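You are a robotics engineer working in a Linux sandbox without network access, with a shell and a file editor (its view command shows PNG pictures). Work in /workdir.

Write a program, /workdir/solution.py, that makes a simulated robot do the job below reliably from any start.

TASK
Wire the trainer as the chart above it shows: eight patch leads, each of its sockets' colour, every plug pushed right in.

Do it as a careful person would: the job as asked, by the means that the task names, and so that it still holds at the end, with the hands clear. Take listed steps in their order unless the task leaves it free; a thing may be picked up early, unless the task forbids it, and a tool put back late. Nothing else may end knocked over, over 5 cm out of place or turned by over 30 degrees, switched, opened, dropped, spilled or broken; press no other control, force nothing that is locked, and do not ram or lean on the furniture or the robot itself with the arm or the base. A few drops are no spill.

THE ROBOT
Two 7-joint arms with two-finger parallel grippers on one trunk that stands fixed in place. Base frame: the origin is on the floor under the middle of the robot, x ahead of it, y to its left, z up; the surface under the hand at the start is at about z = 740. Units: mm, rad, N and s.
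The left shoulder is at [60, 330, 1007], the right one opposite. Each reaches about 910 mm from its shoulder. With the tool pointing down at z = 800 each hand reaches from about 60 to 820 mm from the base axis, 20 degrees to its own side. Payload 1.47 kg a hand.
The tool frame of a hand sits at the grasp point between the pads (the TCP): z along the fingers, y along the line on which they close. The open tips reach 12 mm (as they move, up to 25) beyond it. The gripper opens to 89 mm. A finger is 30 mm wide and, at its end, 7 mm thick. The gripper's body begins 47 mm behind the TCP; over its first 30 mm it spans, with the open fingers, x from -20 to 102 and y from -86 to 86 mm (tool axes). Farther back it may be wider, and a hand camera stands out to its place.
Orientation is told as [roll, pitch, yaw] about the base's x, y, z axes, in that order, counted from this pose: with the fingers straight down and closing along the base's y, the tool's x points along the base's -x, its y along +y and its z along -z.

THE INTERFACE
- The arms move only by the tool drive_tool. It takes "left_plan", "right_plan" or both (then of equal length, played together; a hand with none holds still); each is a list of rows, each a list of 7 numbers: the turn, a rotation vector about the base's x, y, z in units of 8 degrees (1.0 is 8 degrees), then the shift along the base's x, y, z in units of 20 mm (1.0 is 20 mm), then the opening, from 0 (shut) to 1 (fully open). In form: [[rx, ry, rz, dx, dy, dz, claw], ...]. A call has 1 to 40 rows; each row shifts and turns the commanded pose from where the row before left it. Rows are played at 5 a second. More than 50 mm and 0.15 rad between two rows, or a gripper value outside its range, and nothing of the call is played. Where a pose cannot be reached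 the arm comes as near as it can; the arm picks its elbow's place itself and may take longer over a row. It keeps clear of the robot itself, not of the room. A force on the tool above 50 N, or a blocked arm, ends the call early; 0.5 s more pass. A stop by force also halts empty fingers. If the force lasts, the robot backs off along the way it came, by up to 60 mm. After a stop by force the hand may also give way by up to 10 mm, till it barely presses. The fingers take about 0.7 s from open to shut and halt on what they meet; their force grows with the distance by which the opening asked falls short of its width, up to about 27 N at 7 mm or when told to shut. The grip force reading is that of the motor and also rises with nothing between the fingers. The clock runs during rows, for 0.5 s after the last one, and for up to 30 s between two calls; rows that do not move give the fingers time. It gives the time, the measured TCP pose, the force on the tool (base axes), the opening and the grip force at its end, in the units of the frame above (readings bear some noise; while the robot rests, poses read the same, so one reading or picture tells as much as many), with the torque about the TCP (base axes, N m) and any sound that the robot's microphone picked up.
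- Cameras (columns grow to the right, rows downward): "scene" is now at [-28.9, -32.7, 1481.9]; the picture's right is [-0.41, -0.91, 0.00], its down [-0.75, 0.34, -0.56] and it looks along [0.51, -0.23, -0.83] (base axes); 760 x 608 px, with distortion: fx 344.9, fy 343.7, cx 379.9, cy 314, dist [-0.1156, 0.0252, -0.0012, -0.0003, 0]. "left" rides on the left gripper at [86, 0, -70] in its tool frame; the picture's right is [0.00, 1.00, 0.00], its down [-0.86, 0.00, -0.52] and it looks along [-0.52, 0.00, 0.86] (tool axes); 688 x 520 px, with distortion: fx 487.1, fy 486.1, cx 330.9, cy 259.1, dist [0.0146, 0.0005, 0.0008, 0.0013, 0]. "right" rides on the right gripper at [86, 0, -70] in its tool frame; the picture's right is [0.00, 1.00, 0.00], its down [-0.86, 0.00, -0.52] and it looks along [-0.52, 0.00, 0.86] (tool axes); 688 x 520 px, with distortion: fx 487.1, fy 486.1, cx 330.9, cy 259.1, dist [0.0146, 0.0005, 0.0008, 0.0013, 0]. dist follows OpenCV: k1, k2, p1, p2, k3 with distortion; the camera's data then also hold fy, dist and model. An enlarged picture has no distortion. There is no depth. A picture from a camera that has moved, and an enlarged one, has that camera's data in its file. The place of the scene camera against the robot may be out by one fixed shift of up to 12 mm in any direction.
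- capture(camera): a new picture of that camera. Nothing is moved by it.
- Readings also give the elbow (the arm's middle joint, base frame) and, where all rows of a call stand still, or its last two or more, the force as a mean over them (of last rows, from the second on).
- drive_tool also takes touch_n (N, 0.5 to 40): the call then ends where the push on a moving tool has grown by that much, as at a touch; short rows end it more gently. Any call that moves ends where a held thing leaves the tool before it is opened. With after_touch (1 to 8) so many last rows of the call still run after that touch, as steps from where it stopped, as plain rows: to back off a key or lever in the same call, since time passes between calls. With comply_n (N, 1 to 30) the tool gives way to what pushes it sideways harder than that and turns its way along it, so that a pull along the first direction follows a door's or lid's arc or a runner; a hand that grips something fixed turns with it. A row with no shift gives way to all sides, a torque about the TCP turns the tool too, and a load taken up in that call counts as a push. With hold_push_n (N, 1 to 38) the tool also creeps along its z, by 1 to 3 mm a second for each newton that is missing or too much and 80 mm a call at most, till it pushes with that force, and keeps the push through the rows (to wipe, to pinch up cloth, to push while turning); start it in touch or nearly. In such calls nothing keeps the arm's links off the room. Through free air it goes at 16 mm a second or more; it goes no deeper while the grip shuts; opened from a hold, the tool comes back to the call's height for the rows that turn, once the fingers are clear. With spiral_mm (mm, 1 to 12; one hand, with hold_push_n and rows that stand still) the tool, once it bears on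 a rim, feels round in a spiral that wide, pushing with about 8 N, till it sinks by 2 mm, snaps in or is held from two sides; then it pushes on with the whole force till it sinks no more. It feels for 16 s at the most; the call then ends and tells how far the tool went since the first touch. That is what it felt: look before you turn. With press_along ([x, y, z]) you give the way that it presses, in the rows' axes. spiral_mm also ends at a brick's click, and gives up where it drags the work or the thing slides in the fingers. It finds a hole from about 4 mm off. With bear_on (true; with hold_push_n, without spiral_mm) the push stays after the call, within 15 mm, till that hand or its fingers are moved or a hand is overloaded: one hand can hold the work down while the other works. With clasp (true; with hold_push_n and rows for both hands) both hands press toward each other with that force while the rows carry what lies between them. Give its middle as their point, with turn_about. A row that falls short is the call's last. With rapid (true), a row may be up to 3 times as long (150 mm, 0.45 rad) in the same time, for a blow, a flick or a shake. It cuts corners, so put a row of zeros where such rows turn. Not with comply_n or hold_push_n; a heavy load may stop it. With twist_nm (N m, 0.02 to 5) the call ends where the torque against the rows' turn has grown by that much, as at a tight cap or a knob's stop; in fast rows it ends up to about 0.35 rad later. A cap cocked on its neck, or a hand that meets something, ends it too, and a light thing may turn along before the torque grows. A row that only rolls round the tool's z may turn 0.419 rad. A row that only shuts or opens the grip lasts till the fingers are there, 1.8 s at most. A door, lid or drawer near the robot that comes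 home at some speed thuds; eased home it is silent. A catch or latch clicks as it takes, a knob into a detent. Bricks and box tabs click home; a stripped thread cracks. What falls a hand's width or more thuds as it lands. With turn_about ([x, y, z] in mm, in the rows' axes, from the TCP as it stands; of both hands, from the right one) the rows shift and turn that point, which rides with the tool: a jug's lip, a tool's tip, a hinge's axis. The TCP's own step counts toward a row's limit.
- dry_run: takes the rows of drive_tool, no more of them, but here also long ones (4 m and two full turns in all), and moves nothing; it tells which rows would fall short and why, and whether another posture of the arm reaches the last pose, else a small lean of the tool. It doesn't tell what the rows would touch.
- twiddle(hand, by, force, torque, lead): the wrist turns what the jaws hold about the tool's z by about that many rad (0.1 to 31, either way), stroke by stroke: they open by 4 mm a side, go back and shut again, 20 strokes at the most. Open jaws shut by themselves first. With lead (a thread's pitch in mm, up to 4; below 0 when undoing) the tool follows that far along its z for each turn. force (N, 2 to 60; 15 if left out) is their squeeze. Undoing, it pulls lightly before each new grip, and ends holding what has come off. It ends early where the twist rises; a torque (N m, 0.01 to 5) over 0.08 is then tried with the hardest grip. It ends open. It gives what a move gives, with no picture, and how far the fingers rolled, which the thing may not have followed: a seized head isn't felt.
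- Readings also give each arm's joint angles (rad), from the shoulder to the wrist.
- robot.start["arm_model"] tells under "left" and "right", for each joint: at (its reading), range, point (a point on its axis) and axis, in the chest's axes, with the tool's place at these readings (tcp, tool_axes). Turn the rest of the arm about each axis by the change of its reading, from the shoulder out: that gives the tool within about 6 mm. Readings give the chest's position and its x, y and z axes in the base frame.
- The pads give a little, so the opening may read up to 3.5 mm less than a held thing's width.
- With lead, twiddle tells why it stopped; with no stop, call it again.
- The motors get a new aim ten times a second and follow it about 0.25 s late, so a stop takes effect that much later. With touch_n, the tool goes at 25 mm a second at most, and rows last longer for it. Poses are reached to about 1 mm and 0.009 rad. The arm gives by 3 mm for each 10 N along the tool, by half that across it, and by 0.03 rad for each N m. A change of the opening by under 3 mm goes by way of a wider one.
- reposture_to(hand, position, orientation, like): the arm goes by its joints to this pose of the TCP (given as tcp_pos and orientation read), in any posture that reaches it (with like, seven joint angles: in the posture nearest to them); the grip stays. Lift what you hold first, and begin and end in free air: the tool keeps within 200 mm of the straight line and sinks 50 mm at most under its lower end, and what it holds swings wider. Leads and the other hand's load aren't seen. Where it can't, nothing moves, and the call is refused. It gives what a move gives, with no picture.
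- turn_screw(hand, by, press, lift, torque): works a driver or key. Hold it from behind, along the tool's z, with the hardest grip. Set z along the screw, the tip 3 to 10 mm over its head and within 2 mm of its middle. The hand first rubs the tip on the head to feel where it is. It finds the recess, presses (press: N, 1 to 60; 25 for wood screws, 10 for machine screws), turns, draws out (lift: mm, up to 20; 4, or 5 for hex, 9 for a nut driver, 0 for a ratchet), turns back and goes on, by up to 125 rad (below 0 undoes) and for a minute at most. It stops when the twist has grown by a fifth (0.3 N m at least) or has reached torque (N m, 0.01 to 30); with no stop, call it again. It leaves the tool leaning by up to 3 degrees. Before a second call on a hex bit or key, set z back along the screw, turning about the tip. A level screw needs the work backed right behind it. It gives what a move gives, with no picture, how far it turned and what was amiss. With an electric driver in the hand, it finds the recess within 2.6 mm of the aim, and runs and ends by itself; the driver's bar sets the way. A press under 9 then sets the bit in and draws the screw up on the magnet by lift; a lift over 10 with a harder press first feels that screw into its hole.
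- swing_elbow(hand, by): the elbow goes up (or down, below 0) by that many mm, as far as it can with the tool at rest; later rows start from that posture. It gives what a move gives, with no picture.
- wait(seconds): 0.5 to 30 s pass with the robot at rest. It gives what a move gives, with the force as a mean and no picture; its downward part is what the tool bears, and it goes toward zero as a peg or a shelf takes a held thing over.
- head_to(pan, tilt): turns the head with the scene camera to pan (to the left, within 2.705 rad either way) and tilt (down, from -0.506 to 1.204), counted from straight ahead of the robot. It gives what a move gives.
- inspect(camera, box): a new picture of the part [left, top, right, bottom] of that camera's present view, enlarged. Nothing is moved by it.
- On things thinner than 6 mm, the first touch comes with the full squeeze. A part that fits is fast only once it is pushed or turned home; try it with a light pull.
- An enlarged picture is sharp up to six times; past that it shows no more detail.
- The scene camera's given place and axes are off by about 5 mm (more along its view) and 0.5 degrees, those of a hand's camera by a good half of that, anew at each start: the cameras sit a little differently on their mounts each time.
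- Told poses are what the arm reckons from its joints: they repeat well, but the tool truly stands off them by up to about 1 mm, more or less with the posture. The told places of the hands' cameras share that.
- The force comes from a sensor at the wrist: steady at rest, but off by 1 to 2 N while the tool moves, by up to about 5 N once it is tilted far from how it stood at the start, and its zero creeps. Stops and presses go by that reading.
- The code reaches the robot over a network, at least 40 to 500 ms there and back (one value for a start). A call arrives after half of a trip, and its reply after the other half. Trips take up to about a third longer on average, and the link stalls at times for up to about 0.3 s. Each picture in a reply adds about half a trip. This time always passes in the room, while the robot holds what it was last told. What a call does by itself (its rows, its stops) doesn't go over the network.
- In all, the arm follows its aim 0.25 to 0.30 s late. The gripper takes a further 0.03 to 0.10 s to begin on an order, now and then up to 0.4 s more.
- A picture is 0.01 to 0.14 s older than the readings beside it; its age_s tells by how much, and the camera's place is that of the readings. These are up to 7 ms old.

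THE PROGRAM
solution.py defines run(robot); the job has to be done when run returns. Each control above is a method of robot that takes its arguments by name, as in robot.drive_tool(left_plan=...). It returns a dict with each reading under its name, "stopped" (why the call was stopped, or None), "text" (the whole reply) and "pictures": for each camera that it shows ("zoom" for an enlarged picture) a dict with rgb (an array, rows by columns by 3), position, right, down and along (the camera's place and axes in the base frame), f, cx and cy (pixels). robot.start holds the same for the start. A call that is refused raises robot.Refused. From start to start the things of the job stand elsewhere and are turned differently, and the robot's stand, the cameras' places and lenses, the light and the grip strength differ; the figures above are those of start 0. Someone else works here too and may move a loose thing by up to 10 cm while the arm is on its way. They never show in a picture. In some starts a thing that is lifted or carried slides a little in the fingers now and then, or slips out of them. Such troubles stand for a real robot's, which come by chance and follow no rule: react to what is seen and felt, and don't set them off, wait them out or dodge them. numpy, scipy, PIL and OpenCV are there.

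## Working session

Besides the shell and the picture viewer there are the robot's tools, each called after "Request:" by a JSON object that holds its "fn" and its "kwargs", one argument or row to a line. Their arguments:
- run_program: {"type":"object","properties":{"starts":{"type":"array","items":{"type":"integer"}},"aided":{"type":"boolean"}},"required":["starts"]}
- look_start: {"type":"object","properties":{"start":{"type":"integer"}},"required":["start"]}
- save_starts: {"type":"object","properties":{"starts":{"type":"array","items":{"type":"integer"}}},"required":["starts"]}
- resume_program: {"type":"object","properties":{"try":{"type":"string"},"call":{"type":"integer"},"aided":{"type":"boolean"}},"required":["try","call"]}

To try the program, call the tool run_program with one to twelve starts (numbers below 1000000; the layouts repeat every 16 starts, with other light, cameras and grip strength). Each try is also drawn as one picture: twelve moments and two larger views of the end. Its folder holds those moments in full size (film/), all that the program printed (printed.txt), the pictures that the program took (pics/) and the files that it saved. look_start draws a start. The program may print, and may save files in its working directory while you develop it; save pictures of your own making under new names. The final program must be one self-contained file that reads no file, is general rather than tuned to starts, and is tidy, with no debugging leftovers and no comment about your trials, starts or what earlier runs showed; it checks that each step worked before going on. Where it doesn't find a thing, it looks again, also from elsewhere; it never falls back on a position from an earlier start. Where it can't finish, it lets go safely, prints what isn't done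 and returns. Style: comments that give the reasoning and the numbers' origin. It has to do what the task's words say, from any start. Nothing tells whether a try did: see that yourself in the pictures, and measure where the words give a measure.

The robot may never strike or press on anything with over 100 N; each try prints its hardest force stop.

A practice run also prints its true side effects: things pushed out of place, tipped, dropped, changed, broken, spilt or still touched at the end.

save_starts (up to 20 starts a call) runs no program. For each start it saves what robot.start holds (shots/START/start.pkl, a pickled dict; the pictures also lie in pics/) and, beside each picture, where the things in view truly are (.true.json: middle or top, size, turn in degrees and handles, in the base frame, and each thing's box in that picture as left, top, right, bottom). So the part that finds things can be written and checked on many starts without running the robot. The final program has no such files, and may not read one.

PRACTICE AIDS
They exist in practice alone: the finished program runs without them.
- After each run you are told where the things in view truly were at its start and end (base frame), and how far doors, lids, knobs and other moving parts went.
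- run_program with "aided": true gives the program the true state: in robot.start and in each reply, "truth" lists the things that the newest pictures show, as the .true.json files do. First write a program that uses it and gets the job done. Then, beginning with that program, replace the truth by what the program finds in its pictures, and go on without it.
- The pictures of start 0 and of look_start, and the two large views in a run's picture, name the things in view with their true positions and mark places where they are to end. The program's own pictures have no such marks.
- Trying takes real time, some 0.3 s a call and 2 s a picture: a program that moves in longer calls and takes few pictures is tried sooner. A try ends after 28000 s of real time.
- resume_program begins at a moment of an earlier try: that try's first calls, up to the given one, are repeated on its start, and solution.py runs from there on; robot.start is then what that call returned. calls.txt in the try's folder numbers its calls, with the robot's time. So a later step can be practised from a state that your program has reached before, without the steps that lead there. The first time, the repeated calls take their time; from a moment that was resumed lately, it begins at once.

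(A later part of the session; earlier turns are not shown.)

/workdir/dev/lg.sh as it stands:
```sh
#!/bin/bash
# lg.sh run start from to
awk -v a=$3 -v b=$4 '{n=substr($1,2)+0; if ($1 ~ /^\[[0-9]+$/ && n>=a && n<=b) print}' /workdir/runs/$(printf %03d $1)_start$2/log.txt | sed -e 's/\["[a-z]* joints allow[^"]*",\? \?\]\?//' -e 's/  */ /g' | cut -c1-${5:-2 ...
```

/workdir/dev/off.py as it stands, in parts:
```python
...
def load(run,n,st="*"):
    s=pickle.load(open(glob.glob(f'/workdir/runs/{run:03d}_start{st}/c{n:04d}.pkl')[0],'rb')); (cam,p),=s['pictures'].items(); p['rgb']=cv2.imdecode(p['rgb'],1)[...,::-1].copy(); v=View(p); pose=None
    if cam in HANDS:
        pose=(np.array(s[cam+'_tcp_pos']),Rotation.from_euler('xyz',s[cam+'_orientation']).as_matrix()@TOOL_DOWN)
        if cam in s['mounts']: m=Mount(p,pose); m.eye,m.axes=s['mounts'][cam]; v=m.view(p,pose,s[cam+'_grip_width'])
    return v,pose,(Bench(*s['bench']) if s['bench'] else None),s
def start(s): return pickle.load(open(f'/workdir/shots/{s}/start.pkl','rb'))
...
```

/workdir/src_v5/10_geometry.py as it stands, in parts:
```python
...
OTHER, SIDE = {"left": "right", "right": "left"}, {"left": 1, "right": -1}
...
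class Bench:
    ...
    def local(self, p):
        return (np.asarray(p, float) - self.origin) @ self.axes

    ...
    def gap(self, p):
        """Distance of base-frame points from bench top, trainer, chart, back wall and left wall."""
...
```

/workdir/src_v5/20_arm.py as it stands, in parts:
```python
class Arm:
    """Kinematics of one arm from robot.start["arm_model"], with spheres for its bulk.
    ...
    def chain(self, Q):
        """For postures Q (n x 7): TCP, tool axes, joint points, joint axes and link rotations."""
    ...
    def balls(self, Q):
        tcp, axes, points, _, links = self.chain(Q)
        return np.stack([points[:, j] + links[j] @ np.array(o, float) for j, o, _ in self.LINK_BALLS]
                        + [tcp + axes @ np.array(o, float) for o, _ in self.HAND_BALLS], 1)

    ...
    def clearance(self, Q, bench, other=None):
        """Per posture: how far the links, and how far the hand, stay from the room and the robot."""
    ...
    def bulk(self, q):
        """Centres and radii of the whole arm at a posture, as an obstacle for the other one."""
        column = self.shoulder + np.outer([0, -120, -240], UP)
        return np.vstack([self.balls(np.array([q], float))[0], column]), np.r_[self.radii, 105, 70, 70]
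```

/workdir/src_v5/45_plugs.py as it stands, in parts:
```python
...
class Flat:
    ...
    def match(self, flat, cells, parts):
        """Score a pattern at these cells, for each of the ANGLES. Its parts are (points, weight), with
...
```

View /workdir/tmp/a.png

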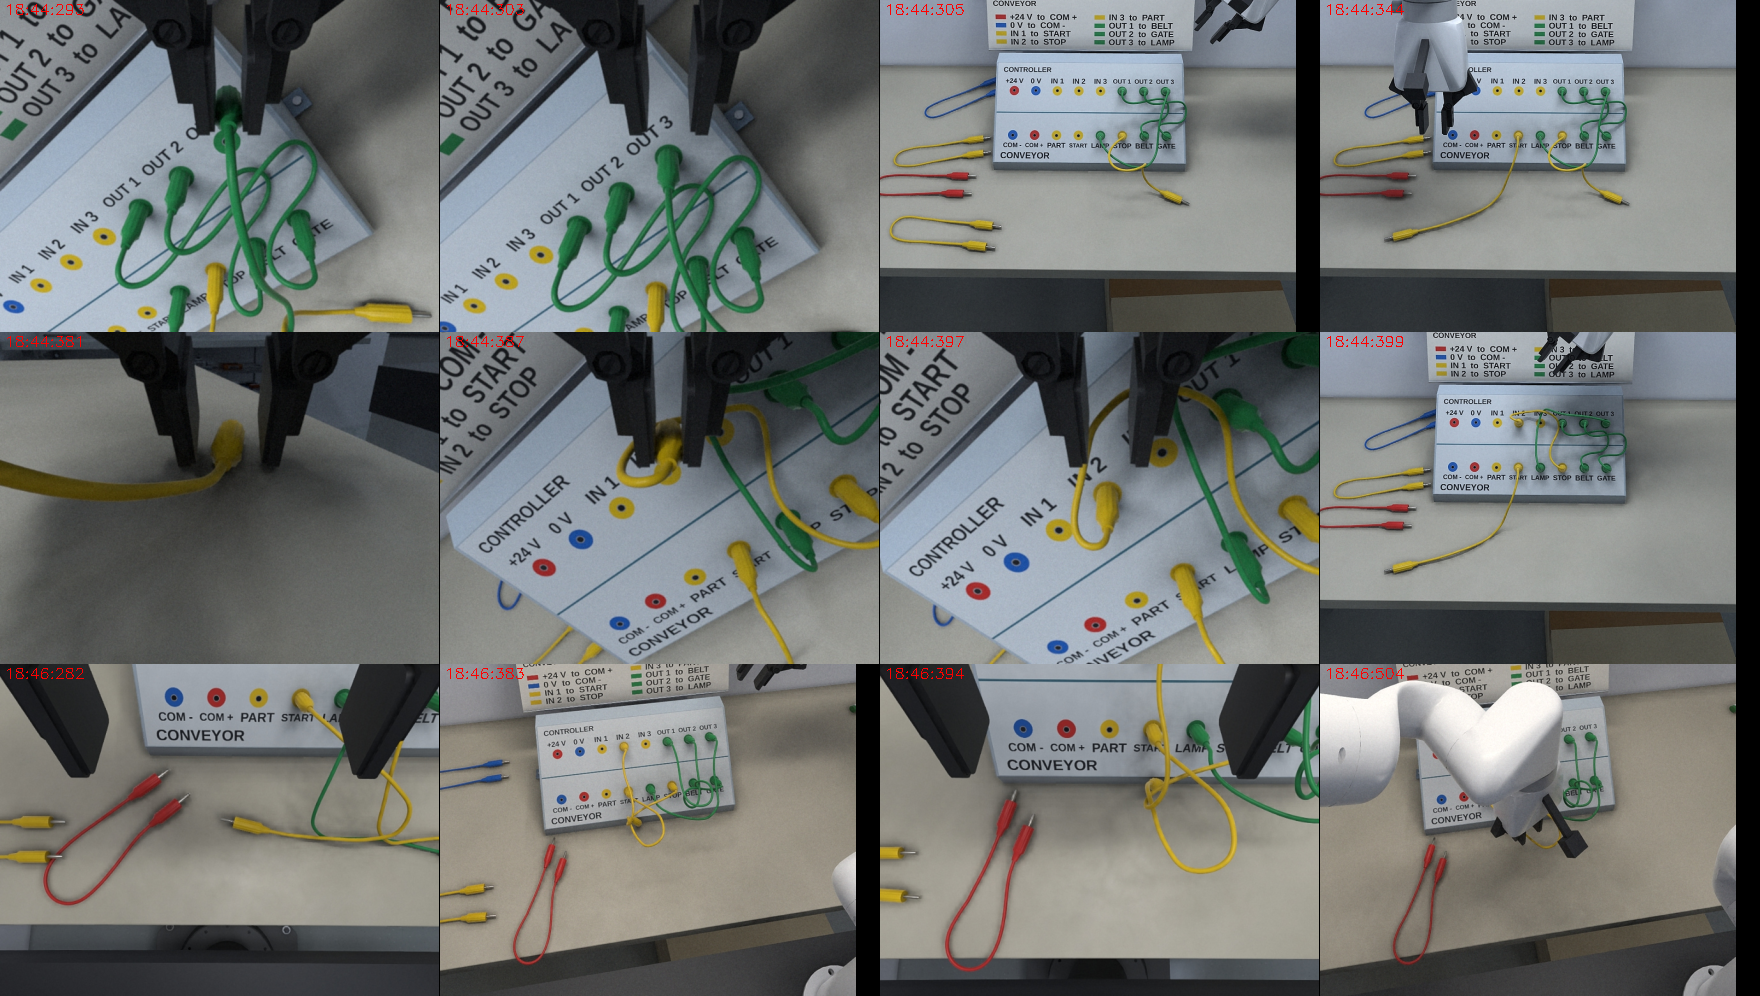

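```bash
cd /workdir; grep -E "passed its limit|was blocked" runs/018_start*/log.txt | grep -v SETBACK | sed -e 's/runs.018_//' -e 's/  */ /g' | cut -c1-260; for a in "34 264 268" "46 289 293" "35 541 549" "32 684 690"; do echo "-- $a"; dev/lg.sh 18 $a 190 | grep -v SETBACK | tail -9; done
```

```text
start32/log.txt:[689 1266s 2116r] drive_tool left 1.7s 1.6r [423. 7.4 918.3] F [-1.4 -0.3 -1.2] w 25.9 q [-1.25 0.32 1.87 2.52 1.94 0.36 2.79] stopped in row 4 (left hand): the arm was blocked (forearm on something outside); the commanded pose is now the measu
start34/log.txt:[267 521s 894r] reposture_to left 1.6s 2.3r [254.4 536.7 777.5] F [ 0.5 -0.2 0.1] w 26.0 q [-1.94 1.1 0.98 1.92 -0.29 1.71 1.69] stopped (left hand): the force on the tool passed its limit at 50 N (the readings are from after the stop); the com
start34/log.txt:[381 732s 1248r] drive_tool left 1.8s 3.5r [269.7 162.9 765.2] F [ 0.7 -0.5 1.3] w 12.7 q [ 1.43 -0.26 -0.9 2.94 -0.53 0.41 2.34] stopped in row 5 (left hand): the force on the tool passed its limit at 50 N (the readings are from after the stop
start35/log.txt:[546 978s 1898r] reposture_to left 3.1s 9.2r [520.3 124.9 887.6] F [-1. 6.1 -4.6] w 26.0 q [-0.64 0.7 1.12 1.78 -0.22 1.24 0.17] stopped (left hand): the arm was blocked; the commanded pose is now the measured one ['stops so far: 1']
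start35/log.txt:[548 982s 1906r] reposture_to left 2.2s 6.7r [533.6 176.7 872.2] F [ 0.8 2.4 -1.8] w 26.0 q [-0.51 0.76 0.95 1.58 -0.28 1.48 -0.68] stopped (left hand): the arm was blocked; the commanded pose is now the measured one ['heard: pop', 'stops so fa
start36/log.txt:[526 921s 1733r] drive_tool left 1.2s 2.5r [390. -88.7 773.7] F [1.8 2.6 0.6] w 2.4 q [-0.14 0.71 0.91 2.22 -0.14 0.27 1.99] stopped in row 1 (left hand): the force on the tool passed its limit at 50 N (the readings are from after the stop); th
start46/log.txt:[292 674s 1104r] reposture_to left 1.8s 4.4r [269.5 123.3 760.6] F [-0.4 -0.5 3.5] w 34.8 q [ 0.1 0.34 1.03 2.57 -1.01 1.12 -1.03] stopped (left hand): the force on the tool passed its limit at 50 N (the readings are from after the stop); the c
-- 34 264 268
[264 516s 887r] free plug doubts [12] [[8.0]]
[264 516s 887r] free plug 12 [-200.84 -188.24 6.5 ] [-0.25 -0.97 0. ] expected [-200.93 -188.68 6.5 ] [-0.25 -0.97 0. ]
[264 516s 887r] way in 7 left (np.float64(0.4), 33)
[264 516s 887r] way in 7 right (np.float64(0.1), -33)
[265 516s 889r] reposture_to right 3.1s 3.2r [ 304.6 -152.2 1089.8] F [ 0.5 0.2 -0.1] w 26.5 q [ 0.74 -0.6 -0.08 2.22 -0.04 1.51 -2.46] 
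[265 519s 889r] take left green [-200.84 -188.24 6.5 ] [-0.25 -0.97 0. ] Grip(slant=60.0, twist=0, behind=19.0, opening=26.0) (0.0, 0.0) 6.9529389922278515
[266 519s 892r] reposture_to left 1.8s 2.1r [294.8 762.7 901. ] F [ 0.5 -0.2 0.1] w 26.0 q [-1.71 0.64 0.72 1.51 -0.12 1.57 1.48] 
[267 521s 894r] reposture_to left 1.6s 2.3r [254.4 536.7 777.5] F [ 0.5 -0.2 0.1] w 26.0 q [-1.94 1.1 0.98 1.92 -0.29 1.71 1.69] stopped (left hand): the force on the tool passed its limit a
[268 522s 896r] drive_tool left 2.4s 2.2r [265.1 589.4 807. ] F [ 0.3 -0.6 0.1] w 26.0 q [-1.87 1.12 0.99 1.69 -0.27 1.87 1.68] 'stops so far: 1, the hardest at 50 N']
-- 46 289 293
[289 665s 1090r] free plug 13 [-166.7 -247.41 6.5 ] [-0.01 -1. 0. ] expected [-167.83 -247. 6.5 ] [-0.01 -1. 0. ]
[289 665s 1090r] free plug 11 [-144.89 88.3 6.5 ] [0.24 0.97 0. ] expected [-142.19 88.82 6.5 ] [0.25 0.97 0. ]
[289 665s 1090r] way in 3 left (np.float64(0.1), 33)
[289 665s 1090r] way in 3 right (np.float64(0.1), -33)
[290 665s 1093r] reposture_to right 3.5s 3.5r [ 308.1 -650. 1087.5] F [0.6 0.2 0.4] w 25.6 q [-1.09 -0.25 0.15 1.95 0.04 1.44 2.19] 
[290 668s 1093r] take left yellow [-166.7 -247.41 6.5 ] [-0.01 -1. 0. ] Grip(slant=60.0, twist=0, behind=19.0, opening=26.0) (0.0, 0.0) 1.3657117423802587
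[291 668s 1100r] reposture_to left 5.8s 6.6r [275.8 175.3 774.5] F [-0.5 4.2 15.4] w 26.8 q [ 0.17 0.18 0.92 2.66 -0.92 1.11 -0.75] 
[292 674s 1104r] reposture_to left 1.8s 4.4r [269.5 123.3 760.6] F [-0.4 -0.5 3.5] w 34.8 q [ 0.1 0.34 1.03 2.57 -1.01 1.12 -1.03] stopped (left hand): the force on the tool passed its limit
[293 676s 1107r] drive_tool left 2.1s 3.2r [249.6 97.1 812.6] F [0.7 0.4 0. ] w 25.6 q [ 0.04 0.12 1.21 2.54 -0.73 1.15 -1.19] 'stops so far: 1, the hardest at 50 N']
-- 35 541 549
[543 976s 1884r] drive_tool left 1.0s 1.8r [472.3 33.1 769.2] F [-0.1 0. 0.1] w 26.0 q [-0.53 0.85 1.02 2.1 -0.32 0.61 1.7 ] 
[544 977s 1887r] drive_tool left 1.6s 3.4r [489.8 69.7 854.7] F [-0.2 0.5 -0.4] w 26.0 q [-0.75 0.73 1.23 2.07 -0.21 0.83 1.65] 
[545 978s 1889r] shot
[545 978s 1889r] === lead 2 11 11
[546 978s 1898r] reposture_to left 3.1s 9.2r [520.3 124.9 887.6] F [-1. 6.1 -4.6] w 26.0 q [-0.64 0.7 1.12 1.78 -0.22 1.24 0.17] stopped (left hand): the arm was blocked; the commanded pose 
[547 982s 1900r] shot
[547 982s 1900r] === lead 2 11 11
[548 982s 1906r] reposture_to left 2.2s 6.7r [533.6 176.7 872.2] F [ 0.8 2.4 -1.8] w 26.0 q [-0.51 0.76 0.95 1.58 -0.28 1.48 -0.68] stopped (left hand): the arm was blocked; the commanded po
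[549 984s 1908r] shot
-- 32 684 690
[684 1262s 2109r] drive_tool left 1.0s 1.7r [457.6 -69.8 825.3] F [-16.2 2.5 12.6] w 11.9 q [-1.51 -0.64 2.12 2.33 2.32 1.08 3. ] 
[684 1263s 2109r] stage True [24.19 2.3 -0.56] [17.07 -0.86 -0.33] F [-20.3 2.58 1.39]
[685 1263s 2110r] drive_tool left 1.0s 1.6r [457.1 -70.1 825.6] F [-2.2 -1.1 -0.8] w 11.9 q [-1.49 -0.63 2.11 2.33 2.33 1.05 3.01] 
[685 1264s 2110r] push True [16.99 -0.2 -0.25] F [-0.92 -0.87 0.35]
[686 1264s 2111r] drive_tool left 1.2s 1.3r [457.6 -69.5 825.5] F [-1. -0.1 -1.1] w 17.3 q [-1.49 -0.63 2.11 2.33 2.33 1.05 3.01] 
[687 1265s 2113r] drive_tool left 1.4s 1.4r [441.9 -24. 850.8] F [-0.9 0.2 -0.8] w 17.3 q [-1.41 -0.45 1.96 2.47 2.21 1.02 2.95] 
[689 1266s 2116r] drive_tool left 1.7s 1.6r [423. 7.4 918.3] F [-1.4 -0.3 -1.2] w 25.9 q [-1.25 0.32 1.87 2.52 1.94 0.36 2.79] stopped in row 4 (left hand): the arm was blocked (forearm on s
[690 1268s 2117r] shot
[690 1268s 2117r] === lead 1 8 8
```

```bash
cd /workdir; sed -n '266,268p' runs/018_start34/calls.txt | cut -c1-400; sed -n '291,293p' runs/018_start46/calls.txt | cut -c1-400; grep -E "^(266|267) " runs/018_start34/err.txt; grep -E "^(291|292) " runs/018_start46/err.txt; cat runs/018_start*/err.txt | awk '$2=="reposture_to"{n++; d=sqrt($3*$3+$4*$4+$5*$5); if(d>5||$7>3) print}END{print n}' | head -30; sed -n 60,140p src/20_arm.py; dev/lg.sh 18 34 379 383 250
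```

```text
266 520.6 s reposture_to
267 522.2 s reposture_to
268 524.6 s drive_tool
291 674.3 s reposture_to
292 676.1 s reposture_to
293 678.2 s drive_tool
266 reposture_to 1.66 -1.69 -0.65 0.2 0.5 0
267 reposture_to 0.0 0.0 0.0 0.0 0.5 1
291 reposture_to -0.54 -0.19 3.46 0.76 16.0 0
292 reposture_to 0.0 0.0 0.0 0.0 3.6 1
72 reposture_to 2.61 -0.64 1.32 0.35 3.1 0
546 reposture_to 0.0 0.0 0.0 0.0 7.7 1
548 reposture_to 0.0 0.0 0.0 0.0 3.1 1
35 reposture_to -0.27 -1.2 0.78 0.07 4.1 0
53 reposture_to -0.32 0.9 -0.56 0.26 3.2 0
344 reposture_to -0.43 0.6 0.08 0.14 5.2 0
619 reposture_to 0.32 0.3 0.37 0.08 3.1 0
709 reposture_to 0.03 -0.45 -0.07 0.25 4.2 0
771 reposture_to 0.06 -0.04 1.07 0.29 3.9 0
772 reposture_to 0.05 -0.2 -0.23 0.19 3.6 0
785 reposture_to 0.52 0.1 0.48 0.25 5.2 0
802 reposture_to 0.09 1.4 0.79 0.2 3.3 0
816 reposture_to -0.02 -0.6 0.57 0.2 3.8 0
831 reposture_to 0.06 0.1 0.63 0.33 3.6 0
867 reposture_to -0.03 -0.5 0.17 0.11 3.3 0
997 reposture_to 0.22 0.12 0.07 0.31 3.7 0
998 reposture_to -0.11 0.17 -0.11 0.24 3.1 0
1009 reposture_to -0.14 -0.3 0.18 0.16 5.2 0
1026 reposture_to -0.01 0.06 0.06 0.17 3.5 0
1037 reposture_to 0.22 -0.03 -0.51 0.35 3.3 0
1048 reposture_to -0.2 0.1 0.28 0.28 4.8 0
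1065 reposture_to 0.18 -0.79 0.33 0.39 3.4 0
1070 reposture_to -0.68 0.07 -0.15 0.17 4.4 0
22 reposture_to 0.44 -0.1 -0.04 0.38 3.3 0
98 reposture_to 0.07 -0.4 0.07 0.24 3.9 0
125 reposture_to 0.15 0.39 0.15 0.27 4.3 0
391 reposture_to 0.55 0.06 0.33 0.36 3.1 0
291 reposture_to -0.54 -0.19 3.46 0.76 16.0 0
292 reposture_to 0.0 0.0 0.0 0.0 3.6 1
1658
    def _jacobian(tcp, points, axes):
        # Lengths count in units of 300 mm, so that they weigh about as much as radians.
        return np.concatenate([np.cross(axes, tcp[:, None] - points) / 300, axes], 2).transpose(0, 2, 1)

    def solve(self, pose, Q, rounds=40):
        """Damped least squares from each posture of Q. Returns the postures and which arrived."""
        Q = np.array(Q, float)
        low, high = self.limits[:, 0] + 0.06, self.limits[:, 1] - 0.06
        for _ in range(rounds + 1):
            tcp, R, points, axes, _ = self.chain(Q)
            miss = np.hstack([(pose[0] - tcp) / 300,
                              Rotation.from_matrix(pose[1] @ R.transpose(0, 2, 1)).as_rotvec()])
            size = np.linalg.norm(miss, axis=1, keepdims=True)
            if size.max() < 5e-4:
                break
            J = self._jacobian(tcp, points, axes)
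            # A joint near its end is moved less, and the spare freedom is used to lead it away.
            near = np.clip(1 - (high - Q) / 0.4, 0, 1) - np.clip(1 - (Q - low) / 0.4, 0, 1)
            away = -0.25 * near * np.abs(near) * np.minimum(1, 8 * size)
            W = J * (1.02 - np.abs(near) ** 2)[:, None]
            want = miss * np.minimum(1, 0.5 / (size + 1e-9)) - (J @ away[..., None])[..., 0]
            dual = np.linalg.solve(W @ J.transpose(0, 2, 1) + 4e-4 * np.eye(6), want[..., None])
            step = away + (W.transpose(0, 2, 1) @ dual)[..., 0]
            Q = np.clip(Q + step / np.maximum(1, np.abs(step).max(1, keepdims=True) / 0.6), low, high)
        return Q, size[:, 0] < 2e-3

    def postures(self, pose, near=None, count=72):
        """A spread of postures that reach the pose."""
        if np.linalg.norm(pose[0] - 247 * pose[1][:, 2] - self.shoulder) > 725:
            return np.zeros((0, 7))     # the wrist, 247 mm behind the TCP, is out of reach
        seeds = self.rng.uniform([-2.6, -1.2, -2.6, 1.0, -3, -1.3, -3], [2.6, 1.2, 2.6, 2.5, 3, 1.9, 3], (count, 7))
        if near is not None:
            seeds[:count // 3] = near + self.rng.normal(size=(count // 3, 7)) * 0.45
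            seeds[0] = near
        Q, ok = self.solve(pose, np.clip(seeds, *self.limits.T))
        return Q[ok]

    def follow(self, Q, poses):
        """Carry postures along a line of poses. Returns all steps (poses x n x 7) and which got through."""
        steps, good = [], np.ones(len(Q), bool)
        for pose in poses:
            nxt, ok = self.solve(pose, Q, 8)
            good &= ok & (np.abs(nxt - Q).max(1) < 0.45)
            Q = nxt
            steps.append(Q)
        return np.array(steps), good

    def strain(self, Q):
        """A cost that grows near the ends of the joints and near singular postures."""
        tcp, _, points, axes, _ = self.chain(Q)
        weakest = np.linalg.svd(self._jacobian(tcp, points, axes), compute_uv=False)[:, -1]
        room = np.minimum(Q - self.limits[:, 0], self.limits[:, 1] - Q)
        return (6 * (np.clip(1 - room / 0.45, 0, 1) ** 2).sum(1)
                + 8 * np.clip(1 - weakest / 0.25, 0, 1) ** 2)

    def clearance(self, Q, bench, other=None):
        """Per posture: how far the links, and how far the hand, stay from the room and the robot."""
        B, r, n = self.balls(Q), self.radii, len(self.LINK_BALLS)
        gap = bench.gap(B) if bench is not None else B[..., 2] - 900
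        # The mast of the head stands at x = -100; the arm's own column is under its shoulder.
        gap = np.minimum(gap, np.hypot(B[..., 0] + 100, B[..., 1]) - np.where(B[..., 2] > 1350, 130, 60))
        column = B[:, 3:] - self.shoulder
        column[..., 2] = np.maximum(column[..., 2], 0)
        gap[:, 3:] = np.minimum(gap[:, 3:], np.linalg.norm(column, axis=2) - 85)
        upper = np.linalg.norm(B[:, 6:, None] - B[:, None, :3], axis=3) - r[:3]
        gap[:, 6:] = np.minimum(gap[:, 6:], upper.min(2))
        fore = np.linalg.norm(B[:, n:, None] - B[:, None, 3:6], axis=3) - r[3:6]
        gap[:, n:] = np.minimum(gap[:, n:], fore.min(2) + 10)
        if other is not None:       # the robot itself halts its arms about 45 mm apart by these spheres
            gap = np.minimum(gap, (np.linalg.norm(B[:, :, None] - other[0], axis=3) - other[1]).min(2) - 50)
        gap -= r
        return gap[:, :n].min(1), gap[:, n:].min(1)

    def bulk(self, q):
        """Centres and radii of the whole arm at a posture, as an obstacle for the other one."""
        column = self.shoulder + np.outer([0, -120, -240], UP)
        return np.vstack([self.balls(np.array([q], float))[0], column]), np.r_[self.radii, 105, 70, 70]


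[379 722s 1224r] drive_tool left 1.1s 3.4r [310.7 259.8 790.8] F [-0.1 -0.7 0.2] w 12.7 q [ 1.09 -0.52 -1. 2.94 -0.77 0.65 2.19] 'stops so far: 1, the hardest at 50 N']
[380 723s 1245r] drive_tool left 8.8s 20.5r [269. 163.2 781. ] F [ 0.3 -0.4 0.2] w 12.7 q [ 1.38 -0.36 -0.86 2.94 -0.57 0.52 2.37] 'stops so far: 1, the hardest at 50 N']
[381 732s 1248r] drive_tool left 1.8s 3.5r [269.7 162.9 765.2] F [ 0.7 -0.5 1.3] w 12.7 q [ 1.43 -0.26 -0.9 2.94 -0.53 0.41 2.34] stopped in row 5 (left hand): the force on the tool passed its limit at 50 N (the readings are from after the stop); the
[382 734s 1251r] drive_tool left 1.4s 2.1r [269.7 162.9 765.2] F [ 0. -0.3 0.2] w 13.5 q [ 1.43 -0.26 -0.9 2.94 -0.53 0.41 2.34] 'stops so far: 2, the hardest at 50 N']
[383 735s 1253r] drive_tool left 0.8s 2.3r [269.5 162.8 768.2] F [ 0. -0.3 0.1] w 13.5 q [ 1.42 -0.28 -0.89 2.94 -0.54 0.43 2.35] 'stops so far: 2, the hardest at 50 N']
```

```bash
cd /workdir; cat dev/off.py; sed -n 70,120p src/10_geometry.py; grep -n "def fake\|class Fake" -r dev/*.py | head
```

```text
import glob,sys,os
for _f in sorted(glob.glob('/workdir/src/*.py')): exec(compile(open(_f).read(),_f,'exec'))
exec(open('/workdir/dev/devlib.py').read())
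def load(run,n,st="*"):
    s=pickle.load(open(glob.glob(f'/workdir/runs/{run:03d}_start{st}/c{n:04d}.pkl')[0],'rb')); (cam,p),=s['pictures'].items(); p['rgb']=cv2.imdecode(p['rgb'],1)[...,::-1].copy(); v=View(p); pose=None
    if cam in HANDS:
        pose=(np.array(s[cam+'_tcp_pos']),Rotation.from_euler('xyz',s[cam+'_orientation']).as_matrix()@TOOL_DOWN)
        if cam in s['mounts']: m=Mount(p,pose); m.eye,m.axes=s['mounts'][cam]; v=m.view(p,pose,s[cam+'_grip_width'])
    return v,pose,(Bench(*s['bench']) if s['bench'] else None),s
def start(s): return pickle.load(open(f'/workdir/shots/{s}/start.pkl','rb'))
DEV['file']='/dev/stdout'

cols=[{'r':'red','b':'blue','y':'yellow','g':'green'}[k] for k in 'rbyyygggbryygygg']
def draw(v,plugs,mask=None,k=1):
    im=v.rgb[...,::-1].copy()
    if mask is not None: im[mask>0]=im[mask>0]//2
    im=cv2.resize(im,None,fx=k,fy=k,interpolation=cv2.INTER_CUBIC)
    P=lambda p:((v.project(p)+0.5)*k-0.5)
    for p in plugs:
        cv2.polylines(im,[(cv2.convexHull(P(p.rims()).astype(np.float32))*16).astype(np.int32)],True,(255,0,255),1,cv2.LINE_AA,4)
        a,b=P(p.at(np.array([0,-16.]))).astype(int); cv2.line(im,tuple(a),tuple(b),(255,255,0),1); cv2.putText(im,'%.2f'%p.outline,tuple(b),0,0.4,(0,0,0),1)
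    return im


def eased(path):
    """The poses of successive rows, each step spread over one second, and that twice. A hanging lead
    is a pendulum with a period of about a second, which such a move leaves at rest.
    The path may turn about one axis only."""
    steps = np.array([[*(b[0] - a[0]), *Rotation.from_matrix(b[1] @ a[1].T).as_rotvec()] for a, b in zip(path, path[1:])])
    second = np.ones(5) / 5
    sums = np.cumsum([np.convolve(np.convolve(s, second), second) for s in steps.T], axis=1).T
    return path[:1] + [(path[0][0] + s[:3], Rotation.from_rotvec(s[3:]).as_matrix() @ path[0][1]) for s in sums]


class Bench:
    """Where the bench frame lies in the robot's base frame."""

    def __init__(self, origin, yaw):
        self.origin, self.yaw = np.array(origin, float), float(yaw)
        self.axes = turn(UP, np.degrees(yaw))

    def point(self, p):
        return self.origin + np.asarray(p, float) @ self.axes.T

    def way(self, d):
        return np.asarray(d, float) @ self.axes.T

    def local(self, p):
        return (np.asarray(p, float) - self.origin) @ self.axes

    @staticmethod
    def trainer_gap(q):
        """Distance of bench-frame points from the trainer's case (negative inside)."""
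        over_face = (q - FACE_Z * UP) @ FACE_N
        profile = np.maximum.reduce([over_face, BOX_FRONT - q[..., 0], q[..., 0] - BOX_BACK,
                                     q[..., 2] - BOX_TOP])
        side = np.abs(q[..., 1]) - BOX_SIDE
        return np.where((profile > 0) & (side > 0), np.hypot(profile, side), np.maximum(profile, side))

    def gap(self, p):
        """Distance of base-frame points from bench top, trainer, chart, back wall and left wall."""
        q = self.local(p)
        before, under = (q - CHART_FOOT) @ np.cross(CHART_UP, [0, 1, 0]), CHART_FOOT[2] - q[..., 2]
        chart = np.linalg.norm(np.maximum([before, under, np.abs(q[..., 1]) - CHART_SIDE], 0), axis=0)
        return np.minimum.reduce([q[..., 2], BENCH_BACK - 10 - q[..., 0], BENCH_SIDE - q[..., 1],
                                  self.trainer_gap(q), chart - 10])


dev/feas.py:4:def fake(s):
```

```bash
cd /workdir; sed -n 1,22p dev/feas.py; cat > tmp/t14.py <<'EOF'
exec(open('/workdir/dev/off.py').read())
import re
def ql(run,st,hand,upto):
    out=[]
    for l in open(f'/workdir/runs/{run:03d}_start{st}/log.txt'):
        m=re.match(r'\[(\d+) .*?\]     (\w+) (\w+) .* q \[(.*?)\]',l)
        if m and m[3]==hand and int(m[1])<=upto: out.append((int(m[1]),np.array(m[4].split(),float)))
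    return out
for st,pic,n,hand in ((34,264,267,'left'),(46,289,292,'left'),(32,688,689,'left')):
    v,pose,b,s=load(18,pic,st); S=start(st%16); arm=Arm(S,hand); oth=Arm(S,OTHER[hand])
    Q=ql(18,st,hand,n)[-3:]; o=ql(18,st,OTHER[hand],n)[-1][1]
    print(st,b.origin)
    for k,q in Q:
        B=arm.balls(q[None])[0]
        print(k,q,b.local(arm.pose(q)[0]),'gaps',np.array(arm.clearance(q[None],b,None)).ravel(),np.array(arm.clearance(q[None],b,oth.bulk(o))).ravel(),'links',(b.gap(B)-arm.radii)[:9].round())
    if st==32: print(arm.chain(q[None])[2][0].round(), S['left_joint angles'])
EOF
python tmp/t14.py
```

```text
exec(open('/workdir/dev/off.py').read())
B=pickle.load(open('/workdir/tmp/benches.pkl','rb')); P=pickle.load(open('/workdir/tmp/plugs.pkl','rb'))
PAIRS=[(0,9),(1,8),(2,11),(3,13),(4,10),(5,14),(6,15),(7,12)]
def fake(s):
    st=start(s); _R=Rig.__init__; Rig.__init__=lambda *a:None; job=Job(None); Rig.__init__=_R; rig=job.rig
    rig.now=dict(st); rig.arms={h:Arm(st,h) for h in HANDS}; rig.parked=set(); rig.cords=np.zeros((0,4)); rig.bench=Bench([*B[s][0][:2],740],B[s][1]); rig.aim={}
    job.colours=cols; job.leads=[Lead(u,l,cols[l]) for u,l in PAIRS]
    plugs=[Plug(*p) for side in P[s] for p in side]
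    job.litter.plugs=plugs
    for p in plugs:
        m=min((q for q in plugs if q is not p and q.colour==p.colour),key=lambda q:abs(np.linalg.norm(q.face-p.face)-38)+50*(1-q.pin@p.pin))
        pts=np.vstack([p.at(np.arange(-10,150,1.0)),np.linspace(p.at(150),m.at(150),40)])
        for o in (-2,0,2): job.litter.maps[p.colour][job.litter.index(job.bench,pts+[o,0,0])]=True
    return jobTraceback (most recent call last):
  File "/workdir/tmp/t14.py", line 10, in <module>
    v,pose,b,s=load(18,pic,st); S=start(st%16); arm=Arm(S,hand); oth=Arm(S,OTHER[hand])
               ~~~~^^^^^^^^^^^
  File "<string>", line 5, in load
IndexError: list index out of range
```

```bash
cd /workdir; python - <<'EOF'
s=open('/workdir/dev/off.py').read()
s=s.replace("""    s=pickle.load(open(glob.glob(f'/workdir/runs/{run:03d}_start{st}/c{n:04d}.pkl')[0],'rb'))""","""    while not glob.glob(f'/workdir/runs/{run:03d}_start{st}/c{n:04d}.pkl'): n-=1
    s=pickle.load(open(glob.glob(f'/workdir/runs/{run:03d}_start{st}/c{n:04d}.pkl')[0],'rb'))""")
open('/workdir/dev/off.py','w').write(s)
EOF
python tmp/t14.py
```

```text
34 [454.85 408.   739.7 ]
260 [-1.39  0.42  0.08  1.14 -0.03  1.59  1.82] [-258.59  488.6   347.67] gaps [171.2   86.02] [171.2   86.02] links [300. 388. 413. 483. 413. 329. 231. 179. 190.]
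266 [-1.71  0.64  0.72  1.51 -0.12  1.57  1.48] [-158.24  354.8   161.19] gaps [171.2   85.95] [171.2   85.95] links [287. 366. 379. 418. 369. 304. 226. 193. 233.]
267 [-1.94  1.1   0.98  1.92 -0.29  1.71  1.69] [-201.29  127.6    38.94] gaps [59.37 -4.03] [59.37 -4.03] links [249. 296. 274. 267. 227. 170. 101.  71.  59.]
46 [452.76 -90.61 737.28]
285 [-0.76 -0.69  0.15  2.29  0.1   1.55  2.5 ] [-150.89  560.05  346.25] gaps [71.12 91.46] [71.12 91.46] links [284. 330. 310. 290. 252. 198. 130. 107. 118.]
291 [ 0.17  0.18  0.92  2.66 -0.92  1.11 -0.75] [-174.6   265.07   38.41] gaps [113.39  12.87] [113.39  12.87] links [240. 249. 260. 391. 359. 278. 184. 155. 122.]
292 [ 0.1   0.34  1.03  2.57 -1.01  1.12 -1.03] [-181.08  213.42   23.63] gaps [121.07   5.84] [121.07   5.84] links [241. 250. 263. 383. 343. 273. 182. 158. 121.]
32 [ 504.83 -240.57  739.5 ]
686 [-1.49 -0.63  2.11  2.33  2.33  1.05  3.01] [-48.71 167.79  86.97] gaps [70.85 16.98] [70.85 16.98] links [155. 213. 255. 341. 323. 254. 172. 147. 128.]
687 [-1.41 -0.45  1.96  2.47  2.21  1.02  2.95] [-61.41 217.13 111.78] gaps [96.78 48.93] [96.78 48.93] links [137. 182. 209. 288. 298. 284. 200. 172. 153.]
689 [-1.25  0.32  1.87  2.52  1.94  0.36  2.79] [-83.5  249.05 176.56] gaps [  0.29 117.89] [  0.29 117.89] links [ 57.  36.   0. 109. 170. 209. 238. 217. 221.]
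[[  60.  330. 1007.]
 [  60.  330. 1007.]
 [  89.  417. 1285.]
 [ 132.  388. 1290.]
 [ 324.  169. 1093.]
 [ 324.  169. 1093.]
 [ 380.  132.  990.]] [0.852, -0.056, 0.099, 1.546, 0.005, 1.649, -2.192]
```

```bash
cd /workdir; cat > tmp/t15.py <<'EOF'
import re,glob,numpy as np
for run in (16,17,18):
  for d in sorted(glob.glob(f'/workdir/runs/{run:03d}_start*')):
    cur=None
    for l in open(d+'/log.txt'):
        m=re.match(r'\[(\d+) \d+s \d+r\] (.*)',l)
        if not m: continue
        n,t=m[1],re.sub(r"np\.\w+\(([-\d.]+)\)",r"\1",m[2])
        if t.startswith('==='): anchor=t.split()[4]
        if t.startswith('move plug') and anchor!='None':
            v=[float(x) for x in re.findall(r'-?\d+\.\d*',t)[:9]]; cur=v; g=re.search(r'\((.*?)\)',t)[1]; ok=False
        if t.startswith('SETBACK') and cur:
            if "as it lay" not in t: cur=None
        if t.startswith('free plug '+str(anchor if 'anchor' in dir() else '')+' ') and cur:
            v=[float(x) for x in re.findall(r'-?\d+\.\d*',t)[:6]]; y0=(3.5-(int(anchor)%8))*42
            a=lambda p:np.degrees(np.arctan2(-p[0],abs(p[1])))
            print(run,d[-7:],n,anchor,'from(%.0f,%.0f) to (%.0f,%.0f lean %.0f) found (%.0f,%.0f lean %.0f)'%(cur[0],cur[1]-y0,cur[3],cur[4]-y0,a(cur[6:8]),v[0],v[1]-y0,a(v[3:5])),g[:16]); cur=None
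EOF
python tmp/t15.py
```

```text
16 start16 264 12 from(-146,-122) to (-195,112 lean 0) found (-175,99 lean -37) 90, 0, 8, 26.0
16 start16 281 12 from(-175,99) to (-195,172 lean 0) found (-174,152 lean -35) 90, 0, -2, 26.0
16 start16 300 12 from(-174,152) to (-195,112 lean 0) found (-188,102 lean -21) 90, 0, 28, 26.0
16 start17 320 13 from(-162,-167) to (-195,-202 lean 0) found (-187,-177 lean 10) 90, 0, 8, 26.0
16 start18 146 14 from(-157,-171) to (-176,-141 lean 15) found (-152,-142 lean -3) 90, 0, 19.0, 26.
16 start18 161 14 from(-152,-142) to (-176,-171 lean 15) found (-176,-171 lean 16) 90, 0, -2, 26.0
16 start18 177 14 from(-176,-171) to (-161,-201 lean 15) found (-156,-191 lean 3) 90, 0, 8, 26.0
16 start21 298 10 from(-146,-253) to (-195,-298 lean -0) found (-161,178 lean -1) 90, 180, 19.0, 2
16 start21 482 11 from(-62,75) to (-195,-112 lean -0) found (-207,-31 lean -36) 120, 180, 19.0, 
16 start25 726 9 from(-165,-116) to (-195,112 lean -0) found (-191,100 lean 38) 90, 180, -2, 26.
16 start28 129 14 from(-126,-70) to (-195,-172 lean -0) found (-182,-125 lean 25) 90, 180, 19.0, 2
16 start28 224 12 from(-199,103) to (-195,-172 lean -0) found (-189,-150 lean 14) 90, 0, 19.0, 26.
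16 start29 187 15 from(-171,-163) to (-180,172 lean -0) found (-187,171 lean 7) 75, 0, 8, 26.0
16 start31 488 8 from(-160,-222) to (-161,201 lean 15) found (-135,177 lean -13) 90, 180, 19.0, 2
18 start44 180 14 from(-139,-180) to (-165,-202 lean 0) found (-166,-195 lean 33) 90, 180, -2, 18.
```

```bash
cd /workdir && wc -l src/*.py && ls
```

```text
   115 src/10_geometry.py
   138 src/20_arm.py
   143 src/30_camera.py
   141 src/40_trainer.py
   276 src/45_plugs.py
   303 src/50_rig.py
   278 src/55_plans.py
   931 src/60_job.py
  2325 total
build.sh
dev
pics
runs
shots
solution.py
src
src_v1
src_v2
src_v3
src_v4
src_v5
start0
tmp
```

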